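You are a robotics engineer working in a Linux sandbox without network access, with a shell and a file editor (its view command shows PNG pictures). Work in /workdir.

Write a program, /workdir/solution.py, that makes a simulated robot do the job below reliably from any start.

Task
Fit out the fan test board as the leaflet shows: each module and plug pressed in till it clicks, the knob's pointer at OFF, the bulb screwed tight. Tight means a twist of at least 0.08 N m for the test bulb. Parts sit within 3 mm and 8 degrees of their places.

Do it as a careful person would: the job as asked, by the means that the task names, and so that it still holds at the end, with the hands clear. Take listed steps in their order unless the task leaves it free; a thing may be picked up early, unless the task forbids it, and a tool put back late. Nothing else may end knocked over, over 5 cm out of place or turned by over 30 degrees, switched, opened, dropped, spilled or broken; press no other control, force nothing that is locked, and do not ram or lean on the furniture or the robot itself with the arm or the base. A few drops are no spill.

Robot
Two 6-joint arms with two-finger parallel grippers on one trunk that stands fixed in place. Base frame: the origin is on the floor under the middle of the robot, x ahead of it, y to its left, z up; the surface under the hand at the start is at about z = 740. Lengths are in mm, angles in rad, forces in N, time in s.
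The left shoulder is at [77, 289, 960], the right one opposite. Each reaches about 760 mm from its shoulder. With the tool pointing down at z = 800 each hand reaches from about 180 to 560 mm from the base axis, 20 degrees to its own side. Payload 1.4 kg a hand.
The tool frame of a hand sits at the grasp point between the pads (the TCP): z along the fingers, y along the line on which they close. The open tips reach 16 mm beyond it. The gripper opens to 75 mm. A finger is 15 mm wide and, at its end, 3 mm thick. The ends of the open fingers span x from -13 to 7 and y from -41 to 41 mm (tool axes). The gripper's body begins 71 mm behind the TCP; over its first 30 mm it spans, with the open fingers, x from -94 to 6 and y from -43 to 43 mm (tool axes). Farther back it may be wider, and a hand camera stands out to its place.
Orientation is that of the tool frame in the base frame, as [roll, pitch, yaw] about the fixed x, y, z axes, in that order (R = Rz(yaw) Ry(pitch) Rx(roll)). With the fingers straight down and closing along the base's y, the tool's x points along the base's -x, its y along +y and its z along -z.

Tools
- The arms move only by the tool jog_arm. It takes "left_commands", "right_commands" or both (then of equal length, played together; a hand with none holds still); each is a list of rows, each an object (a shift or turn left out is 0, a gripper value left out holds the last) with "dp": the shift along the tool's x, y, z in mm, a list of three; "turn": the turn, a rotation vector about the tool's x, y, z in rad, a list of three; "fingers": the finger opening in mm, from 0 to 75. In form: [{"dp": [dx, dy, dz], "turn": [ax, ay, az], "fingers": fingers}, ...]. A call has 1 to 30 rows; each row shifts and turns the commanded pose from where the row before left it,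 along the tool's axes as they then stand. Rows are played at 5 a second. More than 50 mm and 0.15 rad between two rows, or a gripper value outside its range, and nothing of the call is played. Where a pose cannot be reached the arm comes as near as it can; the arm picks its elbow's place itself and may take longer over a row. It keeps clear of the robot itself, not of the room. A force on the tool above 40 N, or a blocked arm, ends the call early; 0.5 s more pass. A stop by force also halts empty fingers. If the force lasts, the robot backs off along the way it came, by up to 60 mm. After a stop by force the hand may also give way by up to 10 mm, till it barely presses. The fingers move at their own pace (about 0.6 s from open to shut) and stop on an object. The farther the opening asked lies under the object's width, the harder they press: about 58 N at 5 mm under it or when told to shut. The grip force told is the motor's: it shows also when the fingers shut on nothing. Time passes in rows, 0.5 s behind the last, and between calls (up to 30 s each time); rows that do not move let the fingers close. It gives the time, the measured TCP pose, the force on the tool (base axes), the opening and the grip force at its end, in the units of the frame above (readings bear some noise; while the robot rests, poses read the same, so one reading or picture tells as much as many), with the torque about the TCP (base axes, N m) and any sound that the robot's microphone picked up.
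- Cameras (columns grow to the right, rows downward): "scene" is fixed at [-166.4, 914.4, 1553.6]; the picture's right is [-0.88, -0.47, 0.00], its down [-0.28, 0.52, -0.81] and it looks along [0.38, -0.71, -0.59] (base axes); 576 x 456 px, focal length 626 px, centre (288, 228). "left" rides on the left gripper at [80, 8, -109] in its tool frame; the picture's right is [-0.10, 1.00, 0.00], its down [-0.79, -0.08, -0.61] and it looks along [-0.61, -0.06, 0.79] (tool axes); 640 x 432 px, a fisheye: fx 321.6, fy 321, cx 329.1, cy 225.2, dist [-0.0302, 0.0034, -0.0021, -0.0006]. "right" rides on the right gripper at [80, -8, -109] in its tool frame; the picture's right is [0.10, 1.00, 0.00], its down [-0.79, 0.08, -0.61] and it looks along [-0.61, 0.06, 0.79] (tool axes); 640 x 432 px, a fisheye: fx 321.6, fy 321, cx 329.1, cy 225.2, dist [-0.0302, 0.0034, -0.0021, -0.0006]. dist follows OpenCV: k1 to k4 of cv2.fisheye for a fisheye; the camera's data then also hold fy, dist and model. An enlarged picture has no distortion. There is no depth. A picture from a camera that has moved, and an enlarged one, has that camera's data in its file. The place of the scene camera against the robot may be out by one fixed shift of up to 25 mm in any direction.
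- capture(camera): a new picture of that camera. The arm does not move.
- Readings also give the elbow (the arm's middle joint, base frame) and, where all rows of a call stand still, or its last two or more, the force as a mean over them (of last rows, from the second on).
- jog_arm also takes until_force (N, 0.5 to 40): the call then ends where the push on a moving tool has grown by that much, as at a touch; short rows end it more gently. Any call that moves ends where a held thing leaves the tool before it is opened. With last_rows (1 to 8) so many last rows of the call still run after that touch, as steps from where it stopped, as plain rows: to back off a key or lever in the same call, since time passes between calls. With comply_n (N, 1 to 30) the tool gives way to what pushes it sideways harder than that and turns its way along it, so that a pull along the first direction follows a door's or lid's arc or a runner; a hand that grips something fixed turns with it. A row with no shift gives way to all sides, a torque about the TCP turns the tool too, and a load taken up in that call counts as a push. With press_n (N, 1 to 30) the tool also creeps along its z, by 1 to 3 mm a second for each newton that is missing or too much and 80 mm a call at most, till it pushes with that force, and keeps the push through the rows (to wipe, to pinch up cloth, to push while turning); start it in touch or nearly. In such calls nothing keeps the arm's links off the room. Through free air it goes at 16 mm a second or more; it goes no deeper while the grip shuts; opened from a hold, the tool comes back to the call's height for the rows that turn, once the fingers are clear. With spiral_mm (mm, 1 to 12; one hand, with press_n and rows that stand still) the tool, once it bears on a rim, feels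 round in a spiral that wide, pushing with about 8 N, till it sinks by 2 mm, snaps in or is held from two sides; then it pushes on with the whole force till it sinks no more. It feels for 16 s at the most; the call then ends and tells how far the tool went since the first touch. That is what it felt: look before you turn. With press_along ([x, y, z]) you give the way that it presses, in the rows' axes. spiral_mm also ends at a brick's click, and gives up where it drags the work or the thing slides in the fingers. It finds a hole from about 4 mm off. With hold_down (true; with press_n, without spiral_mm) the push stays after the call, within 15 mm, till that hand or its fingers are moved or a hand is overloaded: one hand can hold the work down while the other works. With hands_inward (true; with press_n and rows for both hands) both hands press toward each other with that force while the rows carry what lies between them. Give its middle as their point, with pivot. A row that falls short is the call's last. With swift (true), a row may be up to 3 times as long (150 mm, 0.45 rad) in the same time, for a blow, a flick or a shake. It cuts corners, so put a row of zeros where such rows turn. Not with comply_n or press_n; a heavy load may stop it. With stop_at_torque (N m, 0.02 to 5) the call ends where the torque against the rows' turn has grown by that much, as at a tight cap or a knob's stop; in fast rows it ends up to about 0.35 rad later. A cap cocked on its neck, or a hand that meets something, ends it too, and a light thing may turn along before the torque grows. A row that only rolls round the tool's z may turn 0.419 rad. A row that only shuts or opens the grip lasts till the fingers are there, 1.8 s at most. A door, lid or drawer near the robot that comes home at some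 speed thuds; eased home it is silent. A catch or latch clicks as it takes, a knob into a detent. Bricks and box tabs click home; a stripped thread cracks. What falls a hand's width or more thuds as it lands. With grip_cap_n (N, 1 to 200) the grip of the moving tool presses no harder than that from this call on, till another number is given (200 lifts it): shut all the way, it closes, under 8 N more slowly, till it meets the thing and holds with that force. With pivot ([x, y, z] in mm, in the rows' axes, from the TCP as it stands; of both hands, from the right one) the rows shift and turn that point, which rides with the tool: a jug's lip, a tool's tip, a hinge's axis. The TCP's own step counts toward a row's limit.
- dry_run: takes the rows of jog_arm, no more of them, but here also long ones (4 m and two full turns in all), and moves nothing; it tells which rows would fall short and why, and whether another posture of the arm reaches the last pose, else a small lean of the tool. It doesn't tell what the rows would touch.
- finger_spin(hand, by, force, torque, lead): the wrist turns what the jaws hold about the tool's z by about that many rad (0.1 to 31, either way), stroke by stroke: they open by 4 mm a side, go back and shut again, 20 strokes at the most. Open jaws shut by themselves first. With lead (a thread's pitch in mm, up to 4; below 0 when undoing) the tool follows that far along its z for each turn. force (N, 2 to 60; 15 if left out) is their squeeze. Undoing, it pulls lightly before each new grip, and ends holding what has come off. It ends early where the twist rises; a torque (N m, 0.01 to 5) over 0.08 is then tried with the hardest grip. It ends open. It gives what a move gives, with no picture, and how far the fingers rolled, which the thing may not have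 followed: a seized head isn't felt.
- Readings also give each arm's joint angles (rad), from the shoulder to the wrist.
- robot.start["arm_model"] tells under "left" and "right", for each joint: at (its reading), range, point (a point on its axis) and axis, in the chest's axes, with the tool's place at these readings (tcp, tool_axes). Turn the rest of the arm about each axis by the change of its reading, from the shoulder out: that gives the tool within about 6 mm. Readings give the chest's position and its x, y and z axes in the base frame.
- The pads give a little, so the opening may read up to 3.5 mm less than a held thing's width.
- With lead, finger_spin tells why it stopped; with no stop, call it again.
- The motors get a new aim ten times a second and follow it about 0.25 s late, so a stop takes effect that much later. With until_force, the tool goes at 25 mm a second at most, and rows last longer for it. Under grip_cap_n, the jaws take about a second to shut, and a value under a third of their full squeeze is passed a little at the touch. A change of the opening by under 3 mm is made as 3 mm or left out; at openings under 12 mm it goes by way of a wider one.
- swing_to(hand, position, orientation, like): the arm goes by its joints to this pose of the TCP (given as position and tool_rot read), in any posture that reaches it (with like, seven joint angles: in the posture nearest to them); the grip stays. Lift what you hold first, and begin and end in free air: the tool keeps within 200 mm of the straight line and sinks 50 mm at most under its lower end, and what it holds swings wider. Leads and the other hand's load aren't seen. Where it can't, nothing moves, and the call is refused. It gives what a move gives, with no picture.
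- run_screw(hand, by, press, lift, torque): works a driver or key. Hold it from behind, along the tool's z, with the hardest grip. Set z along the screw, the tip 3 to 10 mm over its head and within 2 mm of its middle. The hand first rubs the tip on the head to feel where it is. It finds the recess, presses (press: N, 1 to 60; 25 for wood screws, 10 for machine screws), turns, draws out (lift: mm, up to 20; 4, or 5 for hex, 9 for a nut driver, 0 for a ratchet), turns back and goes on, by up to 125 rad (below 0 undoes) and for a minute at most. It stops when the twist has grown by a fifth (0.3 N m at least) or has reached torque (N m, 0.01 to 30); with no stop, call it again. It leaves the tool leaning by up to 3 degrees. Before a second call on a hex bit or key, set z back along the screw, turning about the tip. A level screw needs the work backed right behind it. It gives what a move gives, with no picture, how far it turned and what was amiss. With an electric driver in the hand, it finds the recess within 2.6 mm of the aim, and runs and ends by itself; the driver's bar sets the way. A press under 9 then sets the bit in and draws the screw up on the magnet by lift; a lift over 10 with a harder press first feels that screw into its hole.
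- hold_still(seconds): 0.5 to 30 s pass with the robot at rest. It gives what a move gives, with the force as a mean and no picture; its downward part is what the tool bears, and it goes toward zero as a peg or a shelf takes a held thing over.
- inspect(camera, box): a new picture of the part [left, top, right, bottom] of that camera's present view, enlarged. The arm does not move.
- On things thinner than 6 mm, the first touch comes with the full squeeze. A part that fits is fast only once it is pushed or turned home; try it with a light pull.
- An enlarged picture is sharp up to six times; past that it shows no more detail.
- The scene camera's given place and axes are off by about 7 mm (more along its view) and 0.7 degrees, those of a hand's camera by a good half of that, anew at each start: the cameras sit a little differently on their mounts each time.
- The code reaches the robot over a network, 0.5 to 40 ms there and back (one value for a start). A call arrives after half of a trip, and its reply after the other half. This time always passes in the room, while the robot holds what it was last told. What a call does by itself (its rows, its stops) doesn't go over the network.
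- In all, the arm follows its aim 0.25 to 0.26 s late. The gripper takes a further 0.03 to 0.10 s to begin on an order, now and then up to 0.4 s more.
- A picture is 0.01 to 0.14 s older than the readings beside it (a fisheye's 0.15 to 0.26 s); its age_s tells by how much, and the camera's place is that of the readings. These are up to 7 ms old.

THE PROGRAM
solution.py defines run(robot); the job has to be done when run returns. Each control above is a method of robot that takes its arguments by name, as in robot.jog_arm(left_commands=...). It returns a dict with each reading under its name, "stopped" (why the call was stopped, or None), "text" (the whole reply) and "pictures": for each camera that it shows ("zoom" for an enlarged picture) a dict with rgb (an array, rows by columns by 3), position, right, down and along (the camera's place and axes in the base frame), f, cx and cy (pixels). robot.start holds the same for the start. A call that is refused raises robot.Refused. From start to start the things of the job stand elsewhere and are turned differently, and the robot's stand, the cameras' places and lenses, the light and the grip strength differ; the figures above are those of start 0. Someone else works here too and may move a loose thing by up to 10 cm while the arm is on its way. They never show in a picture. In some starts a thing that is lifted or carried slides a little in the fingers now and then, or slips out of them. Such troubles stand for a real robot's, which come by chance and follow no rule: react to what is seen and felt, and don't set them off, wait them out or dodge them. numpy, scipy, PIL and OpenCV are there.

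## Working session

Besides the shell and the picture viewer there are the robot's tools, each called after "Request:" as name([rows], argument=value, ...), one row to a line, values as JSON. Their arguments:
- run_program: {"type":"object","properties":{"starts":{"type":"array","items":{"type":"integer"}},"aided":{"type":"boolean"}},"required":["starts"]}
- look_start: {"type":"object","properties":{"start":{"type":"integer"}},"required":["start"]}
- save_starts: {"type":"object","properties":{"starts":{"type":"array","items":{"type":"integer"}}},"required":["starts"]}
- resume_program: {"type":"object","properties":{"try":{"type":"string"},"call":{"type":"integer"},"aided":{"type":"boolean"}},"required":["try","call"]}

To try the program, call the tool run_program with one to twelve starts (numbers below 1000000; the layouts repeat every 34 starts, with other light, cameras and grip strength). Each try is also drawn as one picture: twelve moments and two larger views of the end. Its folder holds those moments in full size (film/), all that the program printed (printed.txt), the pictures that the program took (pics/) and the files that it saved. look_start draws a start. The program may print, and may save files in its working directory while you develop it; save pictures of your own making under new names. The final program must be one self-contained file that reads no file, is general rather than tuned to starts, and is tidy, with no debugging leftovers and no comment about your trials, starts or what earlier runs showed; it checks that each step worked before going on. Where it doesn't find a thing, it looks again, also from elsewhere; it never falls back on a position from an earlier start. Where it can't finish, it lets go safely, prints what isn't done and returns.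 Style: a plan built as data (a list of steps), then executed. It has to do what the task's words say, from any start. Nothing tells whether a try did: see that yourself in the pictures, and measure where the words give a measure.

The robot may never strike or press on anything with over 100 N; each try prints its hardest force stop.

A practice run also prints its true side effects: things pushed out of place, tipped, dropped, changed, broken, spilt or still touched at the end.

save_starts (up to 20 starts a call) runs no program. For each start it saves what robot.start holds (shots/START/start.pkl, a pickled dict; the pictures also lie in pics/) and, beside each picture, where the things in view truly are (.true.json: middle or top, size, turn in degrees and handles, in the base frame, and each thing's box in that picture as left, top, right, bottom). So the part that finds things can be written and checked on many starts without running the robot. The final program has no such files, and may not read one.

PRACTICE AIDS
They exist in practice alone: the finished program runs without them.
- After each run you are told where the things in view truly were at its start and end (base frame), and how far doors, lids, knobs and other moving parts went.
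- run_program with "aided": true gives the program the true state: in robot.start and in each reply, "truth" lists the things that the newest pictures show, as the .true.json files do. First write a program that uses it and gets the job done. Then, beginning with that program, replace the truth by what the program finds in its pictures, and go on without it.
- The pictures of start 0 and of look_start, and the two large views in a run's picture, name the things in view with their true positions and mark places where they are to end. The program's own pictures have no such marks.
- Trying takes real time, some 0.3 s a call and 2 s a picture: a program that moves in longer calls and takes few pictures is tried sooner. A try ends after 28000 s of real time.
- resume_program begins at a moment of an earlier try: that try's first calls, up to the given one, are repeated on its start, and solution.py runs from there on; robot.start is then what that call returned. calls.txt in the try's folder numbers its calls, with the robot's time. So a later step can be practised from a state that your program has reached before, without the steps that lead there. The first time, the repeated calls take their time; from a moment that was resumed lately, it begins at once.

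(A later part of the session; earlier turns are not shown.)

```bash
cd /workdir; cat src/77_fit.py src/90_main.py
```

```text
# ---------------------------------------------------------------- pressing in and screwing

def press(arm, pose, aim, force):
    """Leans on the held part, which is at pose, straight down with force N.

    The robot takes a command that leads the hand by much for a blocked arm, so what lies beyond comes as a short thrust.
    """
    q = arm.reach(pose @ inv(aim))
    rest, full = arm.holding(q), arm.pushing(q, force, aim[:3, 3])
    lead = norm(np.subtract(*apply(chain(arm.side, np.array([rest, full]))[0], [-44, 0, -80])))
    steady = rest + (full - rest) * min(1, 92 / (lead + 1))
    arm.send([(arm.command + steady) / 2, steady, steady])
    if lead > 100 and not arm.heard:
        with suppress(Trouble):
            arm.send([full, full, steady], swift=True)
        trace("thrust", lead, arm.reply["stopped"], arm.heard)  #dev


def land(arm, rim, aim):
    """Lets the held part down by the shoulder alone, which keeps it on its line, and tells whether it went in."""
    arm.nudge(np.eye(6)[1] * ((arm.tool @ aim - rim)[2, 3] + 2.5) / -arm.slopes(aim[:3, 3])[2, 1])
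    for force in (7, 13):
        press(arm, shift(z=-1) @ arm.tool @ aim, aim, force)
        trace("leaned", deg6(offset(rim, arm.tool @ aim)))  #dev
        if (rim - arm.tool @ aim)[2, 3] > 2.5:
            return True
    return False


def enter(cell, arm, seat):
    """Lines the held part up over its seat and starts it in."""
    part, watching, misses = arm.part, False, 0
    loose = np.array([1, 1, 1, 1, 1, 1 if LOOKS[part.kind][1] else 0.15])
    for _ in range(30):
        goals, costs = seatings(cell, arm, seat)
        if np.isinf(costs).all():
            return
        rim = shift(z=seat.depth) @ goals[np.argmin(costs + 0.4 * norm(turn_of(goals[:, :3, :3] @ part.pose[:3, :3].T)))]
        off = offset(part.pose, rim) * loose
        if norm(off[:2]) > 15 or norm(off[3:]) > 0.2:
            cell.park(cell.other(arm))
            cell.travel(arm, arm.reach(shift(z=20) @ rim @ inv(arm.held)))
            watching = False
        if not watching and (part.kind == "capacitor" or misses > 1):
            watching = watch(cell, arm)
        aim = sight(cell, arm, watching)
        sweep = arm.slopes(aim[:3, 3])[:3, 1]
        low = shift(*(4 * sweep / sweep[2])) @ rim
        off = offset(part.pose, low) * loose
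        trace("seen", deg6(-off))  #dev
        if norm(off[:2]) > 15 or norm(off[3:]) > 0.2:
            continue
        if norm(off[:2]) > 5 or norm(off[3:]) > 0.08:
            arm.glide(shift(z=max(-off[2], 3)) @ low @ inv(aim), 40)
        far = norm(off[:3]) > 4 or norm(off[3:]) > 0.05
        if far:
            arm.glide(low @ inv(aim), 40)
        before = arm.tool @ aim
        worst = arm.settle(low, aim, (0.35, 0.35, 2.2), (1.5, 1.5, 0.7 / loose[5]), 4, sweep[:2] / sweep[2])
        trace("settled %.1f" % worst, deg6(offset(low, arm.tool @ aim)))  #dev
        if far or norm(offset(before, arm.tool @ aim)[:2]) > 1.5 or worst > 1.7:
            continue
        arm.heard.clear()
        if land(arm, rim, aim):
            arm.held = aim
            part.pose = arm.tool @ aim
            return
        misses += 1
        arm.send([arm.holding(arm.q)])
        sight(cell, arm, watching)  #dev
        trace("missed", deg6(offset(rim, part.pose)))  #dev
        arm.glide(shift(z=6) @ arm.tool, 35)
        if misses == 8:
            break
    raise Trouble(f"the {part.kind} won't enter")


def grip_seated(cell, part, seat, grip, force):
    """Grips a part that stands in its seat; gives how high that is, and the seat's pose as the arm reads it."""
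    arm = grip.arm
    if np.isinf(grip.cost):
        raise Trouble(f"no grip on the {part.kind} in its seat")
    if norm(offset(arm.tool, seat.pose @ grip.tool) * [1, 1, 0.5, 100, 100, 100]) > 20:
        cell.park(cell.other(arm))
        hover(cell, Thing(part.kind, shift(z=(part.pose - seat.pose)[2, 3]) @ seat.pose), grip)
    height, reading = measure_seated(cell, arm, part, seat)
    heart = apply(grip.tool, [0, 0, 10])[2] * UP
    part.pose = reading @ frame(p=apply(part.pose, heart) - apply(seat.pose, heart)) @ seat.pose
    close_on(part, grip, force)
    return height, reading @ seat.pose


def clicked(arm):
    """Whether the last that was heard of the part was its snapping in."""
    words = " ".join(arm.heard)
    return words.rfind("snap") > words.rfind("pop")


def press_home(cell, part, seat):
    """Presses a part that is in its seat till it clicks, and lets go."""
    arm = cell.holder(part)
    if not arm:
        prospects = Prospects(cell, part, seat)
        grip = prospects.grip(prospects.seated + prospects.costs + np.where(prospects.widths < WIDE, 0, 5))
        arm = grip.arm
        grip_seated(cell, part, seat, grip, 200)
        arm.heard.clear()
    goal, aim = nearest_twin(part, seat), arm.held
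    arm.glide(goal @ inv(aim), 35)
    for force in (12, 19, 24, 29, 34):
        if not clicked(arm):
            arm.heard.clear()
            press(arm, goal, aim, force)
            trace("F", force, deg6(offset(goal, arm.tool @ aim)), arm.heard)  #dev
    press(arm, goal, aim, 0)
    height = measure_seated(cell, arm, part, seat)[0]
    release(cell, arm)
    cell.park(cell.other(arm))
    withdraw(arm)
    if not clicked(arm):
        raise Trouble(f"the {part.kind} hasn't clicked, and stands {height:.1f} mm high")


def stroke(cell, arm, part, axis, force):
    """Turns the gripped bulb clockwise about the upright line through axis, as far as there is room; lets go and gives the way back."""
    path = frame(p=axis) @ frame(rz(np.radians(np.arange(0, -81, -5)))) @ frame(p=-axis) @ arm.tool
    free = np.isfinite(grip_costs(cell.around(part), arm, path, arm.gap + 8, 1, 2))
    path = path[:np.r_[free, False].argmin()]
    arm.part = None
    if len(path) > 1:
        arm.follow(arm.reach(shift(z=-0.04 * np.arange(len(path))) @ path), 50, force=force)
    trace("stroke", 5 * len(path) - 5, deg6(offset(path[-1], arm.tool)) if len(path) else "", arm.heard)  #dev
    arm.grip(arm.gap + 15)
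    return path[::-1]


def screw_tight(cell, part, seat):
    """Turns the bulb that is in its holder till it goes no deeper and the lightly gripping fingers slip round it."""
    arm, heights, turned = cell.holder(part), [], [0]
    if arm:
        cell.park(cell.other(arm))
        press(arm, shift(z=-4) @ part.pose, arm.held, 7)
        arm.send([arm.holding(arm.q)] * 2)
        stroke(cell, arm, part, seat.pose[:3, 3], 5)
        withdraw(arm)
    grip = Prospects(cell, part, seat).screwing_grip()
    arm = grip.arm
    for _ in range(30):
        height, place = grip_seated(cell, part, seat, grip, 8)
        heights.append(height)
        if any(height < 1 and before - height < 0.25 * (turned[-1] - angle) / 100 and turned[-1] - angle > 130 for before, angle in zip(heights, turned)):
            release(cell, arm)
            return withdraw(arm)
        lean = (place - part.pose)[:3, 3] * [1, 1, 0]
        if norm(lean) > 0.8:
            arm.settle(frame(p=lean) @ arm.tool, mm=(0.5, 0.5, 3), degrees=(2.5, 2.5, 4), tries=4)
        back = stroke(cell, arm, part, place[:3, 3], 5 if height > 5 else 1)
        turned.append(turned[-1] + 5 * len(back) - 5)
        if len(back) > 1:
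            arm.follow(arm.reach(back), 90)
    raise Trouble("the bulb doesn't come tight")


# ---------------------------------------------------------------- the job

def seat_of(cell, step):
    return Seat(cell.board @ shift(step.x, step.y, step.z), step.depth)


def step_of(part):
    return next(step for step in PLAN if step.kind == part.kind)


def shut_in(cell):
    """A loose part that could be taken much better now than when the board has filled up, or None."""
    for part in cell.parts:
        if part not in cell.fitted + cell.at_hand:
            last = max(k for k, step in enumerate(PLAN) if step.kind == part.kind)
            then = cell.fixed + [Thing(step.kind, seat_of(cell, step).pose) for step in PLAN[:last]]
            tools, widths, _, _ = grasps(part.kind)
            if min(grip_costs(then, arm, part.pose @ tools, widths).min() for arm in cell.arms) > 4:
                late = fetch_grip(cell, part, then).cost
                trace("late", part.kind, "%.1f" % (FETCH - late))  #dev
                if late > FETCH - 1.5 and late > fetch_grip(cell, part, cell.fixed + cell.fitted).cost + 0.4:
                    return part
            cell.at_hand.append(part)
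    return None


def fetch(cell, part, step):
    """Picks up the part, or first one that is in the way of it."""
    for _ in range(3):
        wanted = part.kind == step.kind
        choose = partial(Prospects(cell, part, seat_of(cell, step if wanted else step_of(part))).best_grip, wanted)
        grip = choose()
        if grip.cost > FETCH - 1.2:
            bare = fetch_grip(cell, part, cell.fixed + cell.fitted)
            others = [other for other in cell.parts if other is not part and other not in cell.fitted]
            trace("tight", part.kind, "%.1f bare %.1f" % (FETCH - grip.cost, FETCH - bare.cost))  #dev
            if others and bare.cost < min(grip.cost - 0.5, FETCH + 0.5):
                balls = arm_balls(bare.arm.model, bare.arm.reach(bare.pose), bare.width + 5)
                part = min(others, key=lambda other: clearance(*balls, [other]))
                continue
        if grip.cost < FETCH + 0.7:
            return take(cell, part, grip, choose)
    raise Trouble(f"no way to take the {part.kind}")


def lay_aside(cell, arm):
    place = Prospects(cell, arm.part, seat_of(cell, step_of(arm.part))).best_place(arm)[1]
    if place is None:
        raise Trouble(f"no place for the {arm.part.kind}")
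    put_down(cell, arm, place)


def carry(cell, arm, seat):
    """Takes the held part to its seat, or else to the other hand or to the table for a better grip."""
    part, prospects = arm.part, Prospects(cell, arm.part, seat)
    options = [(seatings(cell, arm, seat)[1].min() + 3 * arm.strikes, partial(enter, cell, arm, seat))]
    if options[0][0] > REGRIP + 1:
        cost, grip, pose = prospects.best_meeting(arm)
        options.append((cost + arm.strikes, partial(hand_over, cell, arm, grip, pose)))
        if cost > HAND_OVER + 2.5 or part.pose[2, 2] > 0.9 or arm.strikes:
            cost, pose = prospects.best_place(arm)
            options.append((cost, partial(put_down, cell, arm, pose)))
    cost, action = min(options, key=lambda option: option[0])
    trace("carry", ["%s %.1f" % (a.func.__name__, c) for c, a in options])  #dev
    if np.isinf(cost):
        raise Trouble(f"no way on with the {part.kind}")
    action()


def advance(cell, step):
    """Makes the next move of a step, going by where things are now; tells whether the step is done."""
    seat = seat_of(cell, step)
    parts = [part for part in cell.parts if part.kind == step.kind and part not in cell.fitted]
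    part = min(parts, key=lambda part: (not cell.holder(part), not in_seat(part, seat), part.middle[0]), default=None)
    busy = next((arm for arm in cell.arms if arm.part), None)
    if busy and busy.part is not part:
        lay_aside(cell, busy)
    elif part and in_seat(part, seat):
        (screw_tight if part.kind == "bulb" else press_home)(cell, part, seat)
        part.pose = nearest_twin(part, seat)
        cell.fitted.append(part)
    elif busy:
        carry(cell, busy, seat)
    elif part is None or cell.last_seen is not None:
        search(cell)
        if step.kind in missing(cell):
            raise Trouble(f"the {step.kind} isn't found")
    else:
        fetch(cell, shut_in(cell) or part, step)
    return part in cell.fitted


def recover(cell):
    """Frees the hands after a trouble; a part that has slipped out is forgotten."""
    cell.shunned += [cell.tried] * (cell.tried is not None)
    for arm in sorted(cell.arms, key=lambda arm: arm.part is not None):
        with suppress(Trouble):
            if arm.slipped:
                cell.forget(arm.part)
                arm.part = None
            arm.strikes += 1
            if cell.room(arm, arm.q) < 12:
                if not arm.part:
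                    arm.grip(arm.gap + 8)
                withdraw(arm)


def perform(cell, step):
    """Sees one step through, move by move, and starts afresh from wherever things are after a trouble."""
    troubles, cell.shunned, cell.tried = 0, [], None
    trace("=====", step.kind)  #dev
    for _ in range(50):
        try:
            if advance(cell, step):
                return
        except Trouble as trouble:
            print(f"{step.kind}: {trouble}")
            recover(cell)
            troubles += 1
            if troubles == 8:
                break
    raise Trouble(f"the {step.kind} couldn't be fitted")


def stand_down(cell):
    """Sets down what a hand still holds and takes both arms back."""
    for arm in cell.arms:
        with suppress(Trouble):
            if arm.part:
                lay_aside(cell, arm)
        with suppress(Trouble):
            cell.park(arm)


def run(robot):
    cell = Cell(robot)
    try:
        set_up(cell)
        for step in PLAN:
            perform(cell, step)
        print("All parts are fitted.")
    except Trouble as trouble:
        print(f"Stopped: {trouble}. Not done: {', '.join(step.kind for step in PLAN[len(cell.fitted):])}.")
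    stand_down(cell)
```

```bash
cd /workdir; cat src/75_hands.py src/70_sight.py src/60_cell.py
```

```text
# ---------------------------------------------------------------- taking, handing over and laying down

def squeeze(part):
    return 25 if part.kind == "bulb" else 200


def opening(cell, arm, part, tool, width):
    """The opening at which the fingers have most room between a part and its neighbours."""
    gaps = np.minimum(width + np.arange(4, 17, 2), 75)
    centres, radii = hand_balls(np.repeat(tool[None], len(gaps), 0), gaps, arm.side)
    room = clearance(centres[:, radii == 0] + 4 * UP, 0, cell.around(part), 9)
    return gaps[np.minimum(room, (gaps - width) / 2).argmax()]


def hover(cell, part, grip):
    """Brings a hand, open, to where it starts for a grip."""
    arm, tool = grip.arm, part.pose @ grip.tool
    cell.travel(arm, arm.reach(frame(p=45 * grip.back) @ tool), opening(cell, arm, part, tool, grip.width))


def straddle(arm, part, tool):
    """Gets the fingers round a part that is as wide as they open: one goes down first, and shoves the part against itself."""
    across, tips = tool[:3, 1], apply(tool, [0, 0, 14])
    lift = apply(part.pose, part.shape.corners)[:, 2].max() - apply(tool, FINGER_POINTS)[:, 2].min() - 0.5
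    rolled = frame(turn(0.14 * np.cross(UP, across)), tips + lift * UP + 3.5 * across) @ frame(p=-tips) @ tool
    arm.glide(shift(z=14) @ rolled)
    arm.settle(shift(z=14) @ rolled, mm=(1, 1, 3), degrees=(1, 1, 2), tries=3)
    arm.glide(rolled, 35)
    arm.settle(rolled, mm=(1.5, 1.5, 1), degrees=(1, 1, 2), tries=3)
    trace("rolled", deg6(offset(rolled, arm.tool)))  #dev
    arm.glide(frame(p=-8 * across) @ rolled, 20)
    trace("shoved", deg6(offset(frame(p=-8 * across) @ rolled, arm.tool)))  #dev
    part.pose = frame(p=-7 * across) @ part.pose
    arm.glide(frame(p=-7.5 * across) @ tool, 20)


def close_on(part, grip, force):
    """Goes in from where the hand hovers and grips the part."""
    arm, tool, wide = grip.arm, part.pose @ grip.tool, grip.arm.gap
    if grip.width > WIDE:
        straddle(arm, part, tool)
    else:
        near = frame(p=np.clip((arm.tool - tool)[:3, 3] @ grip.back, 0, 17) * grip.back) @ tool
        arm.glide(near)
        arm.settle(near, mm=max(0.15 * (wide - grip.width), 0.6) + 3 * abs(grip.back), degrees=(2, 2, 2), tries=3)
        arm.glide(tool, 35)
    short = arm.settle(part.pose @ grip.tool, mm=(1.3, 1.3, 1), degrees=(2.5, 2.5, 2.5), tries=3)
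    trace("at grip", deg6(offset(part.pose @ grip.tool, arm.tool)), arm.gap, grip.width)  #dev
    if short > 4:
        raise Trouble(f"the fingers can't get round the {part.kind}")
    arm.grip(grip.width - 14, force)
    if not -5.5 < arm.gap - grip.width < 2.5:
        trace("gap", arm.gap)  #dev
        arm.grip(wide)
        raise Trouble(f"the fingers missed the {part.kind}")
    astray = twist_of(inv(arm.tool) @ part.pose @ grip.tool) * [1, 0, 1, 0, 1, 0]
    arm.part, arm.held, arm.pinched, arm.strikes = part, twist(astray) @ inv(grip.tool), arm.gap, 0


def take(cell, part, grip, choose):
    """Hovers over a part and measures it till the grip, as choose renews it, suits where the part lies; then picks it up."""
    measured = False
    for _ in range(5):
        arm, tool = grip.arm, part.pose @ grip.tool
        trace(part.kind, arm.hand, "cost %.1f" % grip.cost, desc(tool), "w%.0f" % grip.width, "" if grip.back is UP else "FETCH")  #dev
        cell.park(cell.other(arm))
        eye = apply(tool, arm.model.mount[:3, 3]) + 45 * grip.back
        points = apply(part.pose, part.shape.points[part.shape.seen_from(apply(inv(part.pose), eye))[0][::5]])
        hidden = unhidden(points, eye, [(t, -1) for t in cell.around(part)]).mean() < 0.55
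        if not (hidden and not measured and vantage(cell, arm, points, [220, 300], lambda rays: rays[:, 2], part)):
            hover(cell, part, grip)
            if hidden and measured:
                break
        locate(cell, arm, part)
        measured, grip = True, choose(grip)
        if grip.cost > FETCH + 1:
            raise Trouble(f"no grip on the {part.kind} as it lies")
        change = offset(arm.tool, frame(p=45 * grip.back) @ part.pose @ grip.tool)
        if grip.arm is arm and norm(change[:3]) < 12 and norm(change[3:]) < 0.2 and arm.gap > min(grip.width + 3, 73):
            break
    else:
        hover(cell, part, grip)
    cell.tried = grip
    close_on(part, grip, squeeze(part))
    grip.arm.glide(frame(p=45 * grip.back) @ grip.arm.tool)
    check_held(cell, grip.arm)


def release(cell, arm):
    part, arm.part = arm.part, None
    arm.grip(min(opening(cell, arm, part, arm.tool, arm.gap + 1.5), arm.gap + 11))


def withdraw(arm):
    """Lifts the hand, as nearly straight up along its pads as it can reach."""
    ways = [frame(p=up * way_up(arm.tool)) @ arm.tool @ shift(z=-back) for up, back in ((45, 0), (32, 0), (22, 15), (10, 30), (0, 35))]
    arm.glide(next((way for way in ways if np.isfinite(arm.model.joints(way)).all()), arm.tool))


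def put_down(cell, arm, goal):
    """Sets the held part down at the pose goal and lets go."""
    part = arm.part
    cell.park(cell.other(arm))
    cell.travel(arm, arm.reach(shift(z=30) @ goal @ inv(arm.held)))
    check_held(cell, arm)
    arm.glide(shift(z=6) @ goal @ inv(arm.held))
    arm.settle(shift(z=6) @ goal, arm.held, mm=(2.5, 2.5, 3), degrees=(1, 1, 3), tries=2)
    for _ in range(3):
        height = part.pose[2, 3]
        arm.glide(shift(z=goal[2, 3] - 4 - height) @ arm.tool, 30)
        if height - part.pose[2, 3] < 1.5 or part.pose[2, 3] < goal[2, 3] + 0.3:
            break
    trace("put", deg6(offset(goal, part.pose)))  #dev
    pose = shift(*(part.pose - goal)[:2, 3]) @ goal
    release(cell, arm)
    part.pose = pose
    withdraw(arm)


def hand_over(cell, giver, grip, pose):
    """Holds the part out at pose, where the other hand takes it with that grip."""
    part, taker = giver.part, grip.arm
    cell.park(taker)
    cell.travel(giver, giver.reach(pose @ inv(giver.held)))
    before = giver.held
    check_held(cell, giver)
    if norm(apply(before, part.shape.centre) - apply(giver.held, part.shape.centre)) > 2.5:
        return
    grip = grip._replace(back=-(part.pose @ grip.tool)[:3, 2])
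    cell.travel(taker, taker.reach(part.pose @ grip.tool @ shift(z=-45)), grip.width + 9)
    fit = fit_shape([look(cell, taker, surroundings(part, 15))], part.shape, part.pose, level_prior(part.shape, part.pose, 2, 1.5), 4, but=part)
    trace("offered %.2f shown %.2f" % (fit.score, fit.shown), deg6(offset(part.pose, fit.pose)), desc(giver.tool), desc(taker.tool))  #dev
    if fit.score > 0.45:
        part.pose = fit.pose
    close_on(part, grip, squeeze(part))
    release(cell, giver)
    giver.glide(giver.tool @ shift(z=-45))
    cell.park(giver)
    check_held(cell, taker)


# ---------------------------------------------------------------- looking closely

def look(cell, arm, points):
    """A view of the points that knows what may hide them."""
    view, other = arm.shoot(points), cell.other(arm)
    view.covers = ([(t, 0.4) for t in cell.parts] + finger_covers(other.tool, other.gap, 3)
                   + [(t, -3.5 if t.kind in RACKS else -0.6) for t in cell.fixed if t.kind == "board" or t.kind in RACKS])
    return view


def surroundings(part, margin):
    return part.middle + grid([-1, 1], [-1, 1], [-1, 1]) * (0.6 * part.shape.radius + margin)


def register(cell, view):
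    """Moves a view to where the board and its modules show it to be, and gives that motion."""
    A = adjoint(inv(view.camera) @ cell.board)
    box, modules = next(t for t in cell.fixed if t.kind == "board"), [t for t in cell.fitted if t.kind not in LOOSE]
    fit = fit_shape([view], BOARD, cell.board, A.T @ stiffness(1.5, 0.3) @ A, 3.5, box, 900, modules)
    motion = cell.board @ inv(fit.pose) if fit.score > 0.35 else np.eye(4)
    trace("reg %.2f" % fit.score, deg6(offset(view.camera, motion @ view.camera)))  #dev
    view.move(motion)
    return motion


def vantage(cell, arm, points, distances, liking, but=None):
    """Sets the arm's camera where it sees most of the points, if it can; liking rates the directions to look from."""
    target, other = points.mean(0), cell.other(arm)
    q = cell.outlooks(arm, target, distances)
    eyes = (arm.model.tool(q) @ arm.model.mount)[:, :3, 3]
    merit = liking(unit(eyes - target)) - norm(eyes - target) / 400 - 0.15 * abs(q - arm.q).max(1)
    covers = finger_covers(other.tool, other.gap, 3) + [(t, 0.4) for t in cell.parts + cell.fixed if t.kind in (*SHAPES, "board")]
    centres, radii = cell.balls(other, other.q)
    for k in np.argsort(-merit)[:120]:
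        free = (cdist(np.linspace(target, eyes[k], 12), centres[radii > 0]) - radii[radii > 0]).min() > 5
        merit[k] += 2 * free * unhidden(points, eyes[k], covers, but).mean()
    for k in np.argsort(-merit)[:3]:
        with suppress(Trouble):
            cell.travel(arm, q[k], 0)
            trace("vantage %.2f" % merit[k], arm.hand, unit(eyes[k] - target), norm(eyes[k] - target).round())  #dev
            return True
    return False


def locate(cell, arm, part):
    """Measures a part that lies in view; one that isn't there is forgotten."""
    view = look(cell, arm, surroundings(part, 22))
    fit = fit_shape([view], part.shape, part.pose, level_prior(part.shape, part.pose, (5, 5, 1.2), (3, 3, 8)), 7, but=part)
    if fit.score < 0.6:
        pose = slide(view, part.shape, part.pose[None], 18)[1][0]
        fit = max(fit, fit_shape([view], part.shape, pose, level_prior(part.shape, pose, (4, 4, 1.2), (3, 3, 12)), 5, but=part),
                  key=lambda fit: fit.score)
    trace("locate %.2f shown %.2f" % (fit.score, fit.shown), deg6(offset(part.pose, fit.pose)))  #dev
    if fit.score < 0.45:
        cell.forget(part)
        raise Trouble(f"the {part.kind} isn't where it was")
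    part.pose = best_turn([view], part.kind, fit.pose, level_prior(part.shape, fit.pose, (3, 3, 1), (3, 3, 8)), part).pose


def fit_held(arm, views, tool, turns=False):
    """Measures where the part sits in the fingers, which may have let it slide; with turns, also how it is turned."""
    part = arm.part
    A = adjoint(shift(z=-11) @ arm.held)
    spread = np.linalg.inv(A.T @ stiffness((3, 0.8, 3), (1.2, 5, 1.2)) @ A)
    spread[5, 5] += 0.03 * (part.kind in ("knob", "capacitor"))
    prior = np.linalg.inv(spread)
    fit = fit_shape(views, part.shape, tool @ arm.held, prior, 3.5, but=part)
    for least, slips in ((0.58, grid([-6, 0, 6], [0, 7], [-0.25, 0, 0.25])), (0.48, grid([-10, 0, 10], [-4, 4, 12], np.arange(-1.2, 1.3, 0.3)))):
        if fit.score < least:
            poses = tool @ shift(slips[:, 0], 0, slips[:, 1] + 11) @ frame(ry(slips[:, 2])) @ shift(z=-11) @ arm.held
            fit = max([fit] + [fit_shape(views, part.shape, pose, prior, 5, but=part, most=120) for pose in poses],
                      key=lambda other: other.score * min(other.shown + 0.6, 1))
    if turns:
        fit = best_turn(views, part.kind, fit.pose, prior, part)
    trace("held %.2f shown %.2f" % (fit.score, fit.shown), deg6(offset(arm.held, inv(tool) @ fit.pose)))  #dev
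    if fit.score < 0.4:
        raise Trouble(f"the {part.kind} isn't seen in the fingers")
    arm.held, part.pose = inv(tool) @ fit.pose, fit.pose


def check_held(cell, arm):
    fit_held(arm, [look(cell, arm, surroundings(arm.part, 15))], arm.tool)


def sight(cell, arm, watching):
    """Measures the held part against the board, and gives its pose in the frame of the tool as that reads."""
    part = arm.part
    views = [look(cell, eye, surroundings(part, 45)) for eye in [arm, cell.other(arm)][:1 + watching]]
    tool = register(cell, views[0]) @ arm.tool
    part.pose = tool @ arm.held
    if watching:
        register(cell, views[1])
    fit_held(arm, views, tool, watching)
    return inv(arm.tool) @ part.pose


def watch(cell, arm):
    """Sets the other hand's camera where it sees the held part's foot from another side, if it can."""
    part = arm.part
    foot = part.shape.corners[part.shape.corners[:, 2] < 0.1]
    foot = apply(part.pose, foot[::1 + len(foot) // 8] - UP)
    own = unit(apply(arm.tool, arm.model.mount[:3, 3]) - foot.mean(0))
    return vantage(cell, cell.other(arm), np.vstack([foot, foot - 14 * UP * (part.pose[2, 3] > PLATE + 26)]), [190, 260, 340],
                   lambda rays: norm(np.cross(rays, own)) - 0.4 * abs(rays[:, 2] - 0.4))


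def measure_seated(cell, arm, part, seat):
    """Measures a part that stands in its seat; gives its height over its goal, and the motion from true poses to the arm's readings."""
    view = look(cell, arm, surroundings(part, 45))
    motion, A, wobble = register(cell, view), adjoint(shift(z=-10)), 6 if part.kind == "bulb" else 0.7
    prior = A.T @ stiffness((0.4, 0.4, 4), (wobble, wobble, 1)) @ A
    goal, fit = nearest_twin(part, seat), Fit(None, 0, None, 0)
    for leans in ([0], [-0.12, 0, 0.12]):
        if fit.score < 0.58:
            x, y, z = grid(leans, leans, np.arange(0, 13, 3)).T
            starts = goal @ shift(z=z + 10) @ frame(rx(x * wobble / 6) @ ry(y * wobble / 6)) @ shift(z=-10)
            fit = max((fit_shape([view], part.shape, start, prior, 2.5, but=part, most=160) for start in starts), key=lambda fit: fit.score)
    trace("in seat %.2f shown %.2f" % (fit.score, fit.shown), deg6(offset(goal, fit.pose)))  #dev
    if fit.score < 0.35:
        raise Trouble(f"the {part.kind} isn't seen in its seat")
    part.pose = fit.pose
    return (fit.pose - goal)[2, 3], inv(motion)


# ---------------------------------------------------------------- both arms in the room

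SIGHT = unit(np.array([-0.3, 0, 0.95]))


class Cell:
    """The two arms, what they hold and what stands round them."""

    def __init__(self, robot):
        self.arms = [Arm(robot, hand) for hand in SIDES]
        self.board, self.fixed, self.parts, self.fitted = np.eye(4), [], [], []
        self.last_seen, self.tried, self.shunned, self.at_hand = None, None, [], []
        self.rng = np.random.default_rng(0)

    def other(self, arm):
        return self.arms[arm is self.arms[0]]

    def around(self, part):
        return [t for t in self.fixed + self.parts if t is not part]

    def holder(self, part):
        return next((arm for arm in self.arms if arm.part is part), None)

    def forget(self, part):
        self.parts.remove(part)
        self.last_seen = part.middle

    def balls(self, arm, q, gap=None):
        centres, radii = arm_balls(arm.model, q, arm.gap if gap is None else gap)
        if arm.part:
            corners = arm.part.shape.corners[::1 + len(arm.part.shape.corners) // 40]
            centres = np.concatenate([centres, apply(arm.model.tool(q) @ arm.held, corners)], -2)
            radii = np.r_[radii, np.zeros(len(corners))]
        return centres, radii

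    def room(self, arm, q, gap=None):
        """How near the arm comes to anything, at each of the joint angles q."""
        balls, other = self.balls(arm, q, gap), self.other(arm)
        return np.minimum(clearance(*balls, self.around(arm.part)), apart(*balls, *self.balls(other, other.q)) - 12)

    def travel(self, arm, goal, fingers=None):
        """Takes the arm to the joint angles goal, on a way that keeps clear of everything."""
        gap = arm.gap if fingers is None else max(fingers, arm.gap)
        ends = np.array([arm.q, goal])
        tight, tools = self.room(arm, ends, gap), arm.model.tool(ends)

        def passable(growth, a, b):
            q = np.linspace(a, b, 3 + int(abs(b - a).max() / 0.035))
            away = cdist(arm.model.tool(q)[:, :3, 3], tools[:, :3, 3]) + 150 * cdist(q, ends)
            return (self.room(arm, q, gap) > np.minimum((tight - 1 + growth * away).min(1), 22)).all()

        lifts = np.array([shift(z=up) @ T @ shift(z=-back) for T in tools for up, back in grid([0, 30, 70, 120, 180], [0, 50])[1:]])
        hubs = arm.model.joints(pointing(self.rng.uniform([250, -150, 950], [480, 330, 1060], (40, 3)) * [1, arm.side, 1],
                                         self.rng.uniform(-1.5, 1.5, 40), self.rng.uniform(0, 0.7, 40)))
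        nodes = np.vstack([arm.model.joints(lifts), hubs, ends + [0.2, 0, 0, 0, 0, 0]])
        nodes = nodes[np.isfinite(nodes).all(1)]
        nodes = np.vstack([ends, nodes[self.room(arm, nodes, gap) > min(8, *tight)]])
        way = next(filter(None, (lazy_route(nodes, partial(passable, growth)) for growth in (0.12, 0.05, 0))), None)
        if way is None:
            raise Trouble("no clear way")
        for node in nodes[way[1:]]:
            arm.follow(np.linspace(arm.q, node, 12), 180, fingers)

    def park(self, arm):
        home = np.radians([-7 * (arm.side > 0), -14, 107, 76, 90, 0])
        if abs(arm.q - home).max() > 0.05:
            self.travel(arm, home)
            arm.anchor()

    def outlooks(self, arm, target, distances):
        """Joint angles, clear of everything, from which the arm's camera sees the target past the fingers."""
        yaw, tilt, distance = grid(np.radians(np.arange(-165, 180, 15)), np.radians(np.arange(-30, 61, 10)), distances).T
        q = arm.model.joints(pointing(target, yaw, tilt) @ frame(p=-np.outer(distance, SIGHT) - arm.model.mount[:3, 3]))
        q = q[q[:, 2] > 0.65]
        return q[self.room(arm, q) > 25]
```

```bash
cd /workdir; cat src/65_plan.py src/62_fetch.py src/55_grasp.py
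```

```text
# ---------------------------------------------------------------- choosing grips

Seat = namedtuple("Seat", "pose depth")
REGRIP, HAND_OVER = 3.0, 3.5


def slant_costs(tools):
    return 0.9 * np.arccos(np.clip(-tools[..., 2, 2], -1, 1)) ** 2 + 4 * tools[..., 2, 1] ** 2


def grip_costs(things, arm, tools, widths, depth=0, slack=0.0):
    """How awkward it is for the arm to come straight down to each of the tool poses: on the table, or so deep into a seat."""
    costs = np.full(tools.shape[:-2], np.inf)
    index = np.nonzero(((tools[..., 2, 2] < -0.31) & (abs(tools[..., 2, 1]) < 0.36) | (slack > 0)) & np.isfinite(widths))
    q, above = arm.model.joints(np.array([tools[index], shift(z=depth + 22 if depth else 45) @ tools[index]]))
    left = spare(q, above)
    good = left.min(1) > 0.04 - 0.012 * slack
    index, q, left = tuple(k[good] for k in index), q[good], left[good]
    for chunk in np.array_split(np.arange(len(q)), 1 + len(q) // 1500):
        where = tuple(k[chunk] for k in index)
        gaps = np.minimum(np.broadcast_to(widths, costs.shape)[where] + (4 if depth else 8), 78)
        centres, radii = arm_balls(arm.model, q[chunk], gaps)
        fingers = clearance(centres[:, radii == 0], 0, things, 8)
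        sideways = clearance(centres[:, radii == 0] + 5 * UP, 0, things, 8)
        body = clearance(centres[:, radii > 0], radii[radii > 0], things, 20)
        cost = (slant_costs(tools[where]) + 0.6 * np.exp(-left[chunk] / 0.15).sum(1) + 1.5 * np.exp(-sideways / 2.5)
                + 1.2 * np.exp(-body / 7) + 2.5 * (depth > 0) * np.maximum(0.95 - q[chunk, 2], 0))
        costs[where] = np.where((fingers + slack > 1.5) & (body + slack > 3), cost, np.inf)
    return costs


def twins(part, seat):
    """The part's poses in its seat that look alike."""
    return seat.pose @ frame(rz(np.linspace(0, 2 * np.pi, LOOKS[part.kind][1] or 24, endpoint=False)))


def nearest_twin(part, seat):
    return max(twins(part, seat), key=lambda goal: goal[:3, 0] @ part.pose[:3, 0])


def in_seat(part, seat):
    off = offset(nearest_twin(part, seat), part.pose)
    return norm(off[:2]) < 5 and off[2] < seat.depth - 2 and norm(off[3:]) < 0.3


def seatings(cell, arm, seat):
    """The held part's poses in its seat, and what each costs in the grip that it is in."""
    goals = twins(arm.part, seat)
    return goals, grip_costs(cell.around(arm.part), arm, goals @ inv(arm.held), arm.gap, seat.depth, 2.5)


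def free_spots(cell, part):
    """A few places on the table, spread out, with room for a part and the fingers."""
    places = apply(cell.board, at(grid(np.arange(-300, 301, 15), np.arange(-225, 60, 15)), TABLE - PLATE + 16))
    room = clearance(places[:, None], part.shape.radius, [t for t in cell.around(part) if t.kind != "table"], 45)
    merit = np.where(room > 6, room - 0.25 * np.maximum(abs(places[:, 0] - 390) - 50, 0) - 0.06 * abs(places[:, 1]), -np.inf)
    chosen = []
    while len(chosen) < 5 and np.isfinite(merit.max()):
        chosen.append(places[merit.argmax()] * [1, 1, 0] + TABLE * UP)
        merit[norm(places[:, :2] - chosen[-1][:2]) < 70] = -np.inf
    return np.array(chosen)


def meeting(cell, giver, grip):
    """A pose in the air at which the other hand can take the held part with that grip, or None."""
    poses = frame(Rotation.from_quat(cell.rng.normal(size=(12000, 4))).as_matrix(), cell.rng.uniform([290, -80, 865], [420, 80, 950], (12000, 3)))
    costs, joints = 0.004 * poses[:, 2, 3], []
    for arm, tool in ((giver, inv(giver.held)), (grip.arm, grip.tool)):
        joints.append(arm.model.joints(np.array([poses @ tool, poses @ tool @ shift(z=-45)])))
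        costs = costs + np.exp(-spare(*joints[-1]) / 0.25).sum(1) + 0.3 * (poses @ tool)[:, 2, 2]
    for k in np.argsort(costs)[:min(60, np.isfinite(costs).sum())]:
        (mine, radii), (theirs, _) = (arm_balls(arm.model, q[:, k], np.full(2, 60)) for arm, q in zip((giver, grip.arm), joints))
        links = len(LINK_RADII)
        if (clearance(np.r_[mine, theirs], radii, cell.around(giver.part)).min() > 22
                and min(apart(a, radii, b[0, -links:], radii[-links:]).min() for a, b in ((mine, theirs), (theirs, mine))) > 25):
            return poses[k]
    return None


class Prospects:
    """What it costs to get a part into its seat from each way of holding it: at once, by the other hand, or by way of the table."""

    def __init__(self, cell, part, seat):
        self.cell, self.part, self.seat, self.things = cell, part, seat, cell.around(part)
        self.tools, self.widths, self.costs, bearings = grasps(part.kind)
        self.seated = np.array([grip_costs(self.things, arm, seat.pose @ self.tools, self.widths, seat.depth) for arm in cell.arms])
        order = LOOKS[part.kind][1] or bearings
        self.ends = np.tile(self.seated.reshape(2, order, -1).min(1), order)

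    def grip(self, totals):
        a, g = np.unravel_index(totals.argmin(), totals.shape)
        return Grip(totals[a, g], self.cell.arms[a], self.tools[g], self.widths[g], UP, self.part.pose @ self.tools[g])

    def screwing_grip(self):
        """The grip on the seated part from which a hand can best turn it clockwise."""
        costs = (self.seated + 3 * self.costs).reshape(2, 24, -1)
        strokes = [np.max([np.roll(costs, k, 1) for k in range(rows)], 0) + 0.6 * (6 - rows) for rows in (3, 4, 5, 6)]
        return self.grip(np.min(strokes, 0).reshape(2, -1))

    def takers(self, giver):
        """The grips in which the other hand would best seat the part."""
        taker = self.cell.other(giver)
        costs = np.where(self.widths < WIDE, self.ends[self.cell.arms.index(taker)] + self.costs, np.inf)
        best = np.argsort(costs)[:min(40, np.isfinite(costs).sum())]
        return [Grip(costs[g] + HAND_OVER, taker, self.tools[g], self.widths[g], None, None) for g in best]

    def handing(self, giver, tools, widths):
        """What a hand-over costs from each of the giver's grips (columns) to each of the taker's, as far as that is worth knowing."""
        takers = self.takers(giver)
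        costs = np.full((len(takers) + 1, len(tools)), np.inf)
        for row, grip in zip(costs, takers):
            open_ = np.isfinite(widths) & ((costs.min(0) > grip.cost + 0.3) | (len(tools) == 1))
            room = hands_apart(tools[open_], widths[open_], grip.tool, grip.width)
            row[open_] = np.where(room > 4, grip.cost + 2 * np.exp((4 - room) / 3), np.inf)
        return costs

    def onward(self, wanted):
        """What it costs to seat the part without setting it down, from the wanted grips."""
        costs = self.ends.copy()
        for row, arm, these in zip(costs, self.cell.arms, wanted & (self.ends > HAND_OVER + 1)):
            row[these] = np.minimum(row[these], self.handing(arm, self.tools[these], self.widths[these]).min(0))
        return costs

    def on_table(self, places, costs):
        """Adds what it costs to hold the part at each of the places, which lie alike, for the most promising grips."""
        totals = np.full((len(places),) + costs.shape, np.inf, np.float32)
        for a, arm in enumerate(self.cell.arms):
            promise = costs[a] + slant_costs(places[0] @ self.tools) + 0 * self.widths.clip(0, 99)
            best = np.argsort(promise)[:min(40, np.isfinite(promise).sum())]
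            totals[:, a, best] = costs[a, best] + grip_costs(self.things, arm, places[:, None] @ self.tools[best], self.widths[best])
        return totals

    @cached_property
    def places(self):
        """For each way in which the part may be set down: poses on the table, and what it costs to go on from them."""
        stands = np.array([frame(rz(np.arange(12) * np.pi / 6), spot) for spot in free_spots(self.cell, self.part)]).reshape(-1, 4, 4)
        places = []
        for rest in steady(self.part) if len(stands) else ():
            tools = rest @ self.tools
            level = (slant_costs(tools) < 1.1) & (abs(tools[:, 2, 1]) < 0.15) & np.isfinite(self.widths)
            costs = np.where(level, self.onward(level & (rest[2, 2] < 0.9)) + self.costs, np.inf)
            places.append((stands @ rest, REGRIP + np.minimum(self.on_table(stands @ rest, costs).min((1, 2)), 13 - 3 * rest[2, 2])))
        return places

    def best_grip(self, seating, ready=None):
        """The best grip on the part where it lies, by preference like one that is made ready. Without seating, it is only to be moved."""
        tools, totals = self.part.pose @ self.tools, np.full(self.ends.shape, np.inf)
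        picks = np.array([self.costs + grip_costs(self.things, arm, tools, self.widths) + 2 * likeness(self.cell.shunned, arm, tools)
                          - likeness([ready] * bool(ready), arm, tools) for arm in self.cell.arms])
        if seating:
            totals = picks + self.ends
        if totals.min() > REGRIP + 1.2 and picks.min() < 6:
            if seating:
                totals = picks + self.onward(picks < picks.min() + 3)
            if totals.min() > HAND_OVER + 3.5 or self.part.pose[2, 2] > 0.9:
                for poses, left in self.places:
                    totals = np.minimum(totals, (self.on_table(poses, picks) + left[:, None, None]).min(0))
        if np.isfinite(totals.min()):
            return self.grip(totals)._replace(cost=picks.flat[totals.argmin()])
        return fetch_grip(self.cell, self.part, self.things, ready)

    def best_place(self, arm):
        """The cost and the pose of the best place to set the held part down."""
        options = [(np.inf, None)]
        for poses, left in self.places:
            costs = left + grip_costs(self.things, arm, poses @ inv(arm.held), arm.gap, 0, 2.5)
            options.append((costs.min(), poses[costs.argmin()]))
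        return min(options, key=lambda option: option[0])

    def best_meeting(self, arm):
        """The cost, the taker's grip and the pose of the best hand-over of the held part."""
        takers, costs = self.takers(arm), self.handing(arm, inv(arm.held)[None], np.array([arm.gap + 1.5]))[:, 0]
        for k in np.argsort(costs)[:min(6, np.isfinite(costs).sum())]:
            pose = meeting(self.cell, arm, takers[k])
            if pose is not None:
                return costs[k], takers[k], pose
        return np.inf, None, None


# ---------------------------------------------------------------- grips for parts that lie far off or hemmed in

# The tool's pose in the part's frame, the way by which the hand comes and goes, and the tool's pose in the room when the grip was chosen.
Grip = namedtuple("Grip", "cost arm tool width back pose")
FETCH = 10.0


def spare(*q):
    """How far each joint stays from its limits in all of these postures."""
    return np.minimum(np.subtract(q, JOINT_LOW), JOINT_HIGH - q).min(0)


def way_up(tools):
    """The steepest way up that runs along the pads."""
    return unit(UP - tools[..., :3, 1] * tools[..., 2:3, 1])


@cache
def surface(shape):
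    """Points spread over a shape, with their normals."""
    near = np.vstack([grid(*[np.arange(a + 0.4, b, 2.6) for a, b in zip(shape.low, shape.high)]), shape.corners])
    found = []
    for hull in shape.hulls:
        depth = near @ hull[:, :3].T - hull[:, 3]
        normals, depth = hull[depth.argmax(1), :3], depth.max(1)
        points = near - normals * depth[:, None]
        found.append(np.c_[points, normals][(depth > -2.4) & (depth < 0.3) & (shape.distance(points) > -0.15)])
    found = np.vstack(found)
    found = np.float32(found[np.unique((found / np.repeat([2.4, 1], 3)).round(), axis=0, return_index=True)[1]])
    return found[:, :3], found[:, 3:]


def pinch(part, tools):
    """For each tool pose: how far aside the part lies between the pads, its width there, and how well they would hold it, in mm."""
    points, normals = surface(part.shape)
    back = np.float32(inv(tools) @ part.pose)
    x, y, z = (back[:, k, :3] @ points.T + back[:, k, 3:] for k in range(3))
    facing = back[:, 1, :3] @ normals.T
    inside = np.minimum(np.minimum(16 - z, 6.5 - x), 0.73 * (x + 6.5 + 0.93 * (16 - z)))
    ends, depths, places = [], [], []
    for sign in (1, -1):
        end = np.where(inside > -1.5, sign * y, -99).max(1)
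        firm = np.minimum(np.minimum(inside, z + 18), np.minimum(40 * (sign * facing - 0.84), 2 * (sign * y - end[:, None]) + 7)).clip(None, 4.5)
        weights = np.maximum(firm - firm.max(1, keepdims=True) + 1, 0)
        ends.append(end)
        depths.append(firm.max(1))
        places.append(np.c_[(weights * x).sum(1), (weights * z).sum(1)] / weights.sum(1)[:, None])
    width = ends[0] + ends[1]
    return (ends[0] - ends[1]) / 2, width, np.minimum(np.minimum(*depths), 9 - 18 * norm(places[0] - places[1]) / np.maximum(width, 8))


def evolve(rng, rate, seeds, spread):
    """Breeds from the seeds the one that rates highest."""
    merits = np.concatenate([rate(batch) for batch in np.array_split(seeds, 1 + len(seeds) // 1500)])
    for generation in range(8):
        best = np.argsort(-merits)[:60]
        young = np.repeat(seeds[best], 12, 0)
        young = young + rng.normal(size=young.shape) * spread * 0.75 ** generation
        seeds, merits = np.vstack([seeds[best], young]), np.r_[merits[best], rate(young)]
    return seeds[merits.argmax()], merits.max()


def likeness(grips, arm, tools):
    """How much the arm's tool poses are like those of the grips."""
    return sum(np.exp(-norm(tools[:, :3, :3] - grip.pose[:3, :3]).sum(1) / 0.8 - norm(tools[:, :3, 3] - grip.pose[:3, 3]) / 40)
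               for grip in grips if grip.arm is arm)


def fetch_grip(cell, part, things, ready=None):
    """The grip, in any direction, that has the widest margins in hold, room and reach; by preference like one that is made ready."""
    def poses(x):
        return frame(rz(x[:, 3]) @ ry(-x[:, 4]) @ DOWN @ rz(x[:, 5]), part.middle + x[:, :3]) @ shift(z=-12)

    def rate(arm, x):
        tools, merits = poses(x), np.full(len(x), -np.inf)
        index = np.flatnonzero(np.isfinite(arm.model.joints(tools)).all(1))
        aside, width, hold = pinch(part, tools[index])
        tools = tools[index] @ shift(y=aside.clip(-40, 40))
        q, above = arm.model.joints(np.array([tools, frame(p=45 * way_up(tools)) @ tools]))
        good = (spare(q, above).min(1) > 0) & (hold > -8)
        if good.any():
            centres, radii = arm_balls(arm.model, q[good], width[good] + 5)
            fingers = clearance(centres[:, radii == 0], 0, things, 8)
            body = clearance(centres[:, radii > 0], radii[radii > 0], things + [part], 12)
            margins = np.c_[hold[good] - 2, fingers, 0.6 * (body - 1), 60 * spare(q, above)[good].min(1), (72 - width[good]) / 2]
            merits[index[good]] = (-np.log(np.exp(-1.5 * margins).sum(1)) / 1.5 - 0.4 * tools[good, 2, 1] ** 2
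                                   - 0.8 * likeness(cell.shunned, arm, tools[good]) + 0.5 * (likeness([ready] * bool(ready), arm, tools[good]) - bool(ready)))
        return merits

    grips = []
    for arm in cell.arms:
        points = apply(part.pose, cell.rng.choice(surface(part.shape)[0], 9000)) - part.middle
        bearing = heading(part.middle - [60, 300 * arm.side, 0])
        seeds = np.c_[points, cell.rng.normal(bearing, 0.8, 9000), cell.rng.uniform(0, 1.25, 9000), cell.rng.normal(0, 1, 9000)]
        if ready:
            yaw, lean, spin = Rotation.from_matrix(ready.pose[:3, :3] @ DOWN @ rx(1e-4)).as_euler("ZYZ")
            seeds[:1000] = cell.rng.normal([*(apply(ready.pose, [0, 0, 12]) - part.middle), yaw + np.pi, lean, np.pi - spin], [2] * 3 + [0.03] * 3, (1000, 6))
        x, merit = evolve(cell.rng, partial(rate, arm), seeds, np.array([4, 4, 3, 0.15, 0.1, 0.15]))
        aside, width, _ = pinch(part, poses(x[None]))
        tool = poses(x[None])[0] @ shift(y=aside[0])
        grips.append(Grip(FETCH - merit - 0.5 * bool(ready), arm, inv(part.pose) @ tool, width[0], way_up(tool), tool))
    return min(grips, key=lambda grip: grip.cost)


# ---------------------------------------------------------------- ways to hold a part

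Grasps = namedtuple("Grasps", "tools widths costs bearings")
WIDE = 70
CAP_HOLDS = [(23.6, 5), (25.0, 5), (26.4, 5), (10, 4)]

# For each kind: the (height, finger depth) pairs at which it may be held, the firmest first, and the y of its side faces.
HOLDS = {"bulb holder": ([(37, 7), (37, 5), (21.5, 3)], 0), "bulb": ([(50.5, 8), (50.5, 5), (26, 6)], 0),
         "fuse carrier": ([(24, 6), (24, 2.5)], 0), "knob": ([(11.5, 7), (12, 4)], 0),
         "capacitor": ([(43, 6), (43, 3.5), (33, 5), (21, 5)], 0), "neon tester": ([(28, 7), (28, 3.5)], 0),
         "three-pin plug": ([(29, 7), (29, 4)], -6)}


@cache
def grasps(kind):
    """Tool poses in the part's frame, ordered by the bearing of the fingers' line, with widths and costs."""
    shape, (holds, side_y) = SHAPES[kind], HOLDS.get(kind, (CAP_HOLDS, 0))
    count = 24 if kind in ROUND or kind == "bulb holder" else 4
    bearing, tilt, choice = grid(np.arange(count) * 2 * np.pi / count, np.radians(np.arange(-172.5, 181, 7.5)), range(len(holds))).T
    height, depth = np.array(holds)[choice.astype(int)].T
    across = rz(bearing)[..., 1]
    line = np.arange(-45, 45.1, 0.5)
    centres = np.c_[np.zeros_like(height), side_y * across[:, 0] ** 2, height]
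    lines = {tuple(key) for key in np.c_[centres, across]}
    spans = {key: line[shape.distance(key[:3] + np.outer(line, key[3:])) < 0.05][[0, -1]] for key in lines}
    low, high = np.array([spans[tuple(key)] for key in np.c_[centres, across]]).T
    tools = pointing(centres + across * (low + high)[:, None] / 2, bearing, tilt) @ shift(z=depth - 16)
    free = clearance(*hand_balls(tools, high - low + 5, 1), [Thing(kind, np.eye(4))], 3) > 0
    useful = (abs(tilt) < 1.2) | (np.round(np.degrees(tilt) / 7.5) % 2 == 0)
    widths = np.where(free & useful & (high - low < 74.5), high - low, np.inf)
    return Grasps(tools, widths, 0.12 * choice + 0.5 * (depth < 4) + 1.5 * (widths > WIDE), count)


def steady(part):
    """Poses over the origin in which a part may be set down for a new grip."""
    poses = np.array(rests(part.kind))
    upright = (poses[:, 2, 2] > 0.99) & (part.kind not in ("fuse carrier", "capacitor"))
    sideways = (abs(poses[:, 2, 2]) < 0.6) & (part.pose[2, 2] < 0.9 or not upright.any())
    if part.kind in ROUND:
        poses[sideways] = poses[sideways] @ frame(rz(heading(poses[sideways, 2, :2]) - heading(part.pose[2, :2])))
    return poses[upright | sideways]
```

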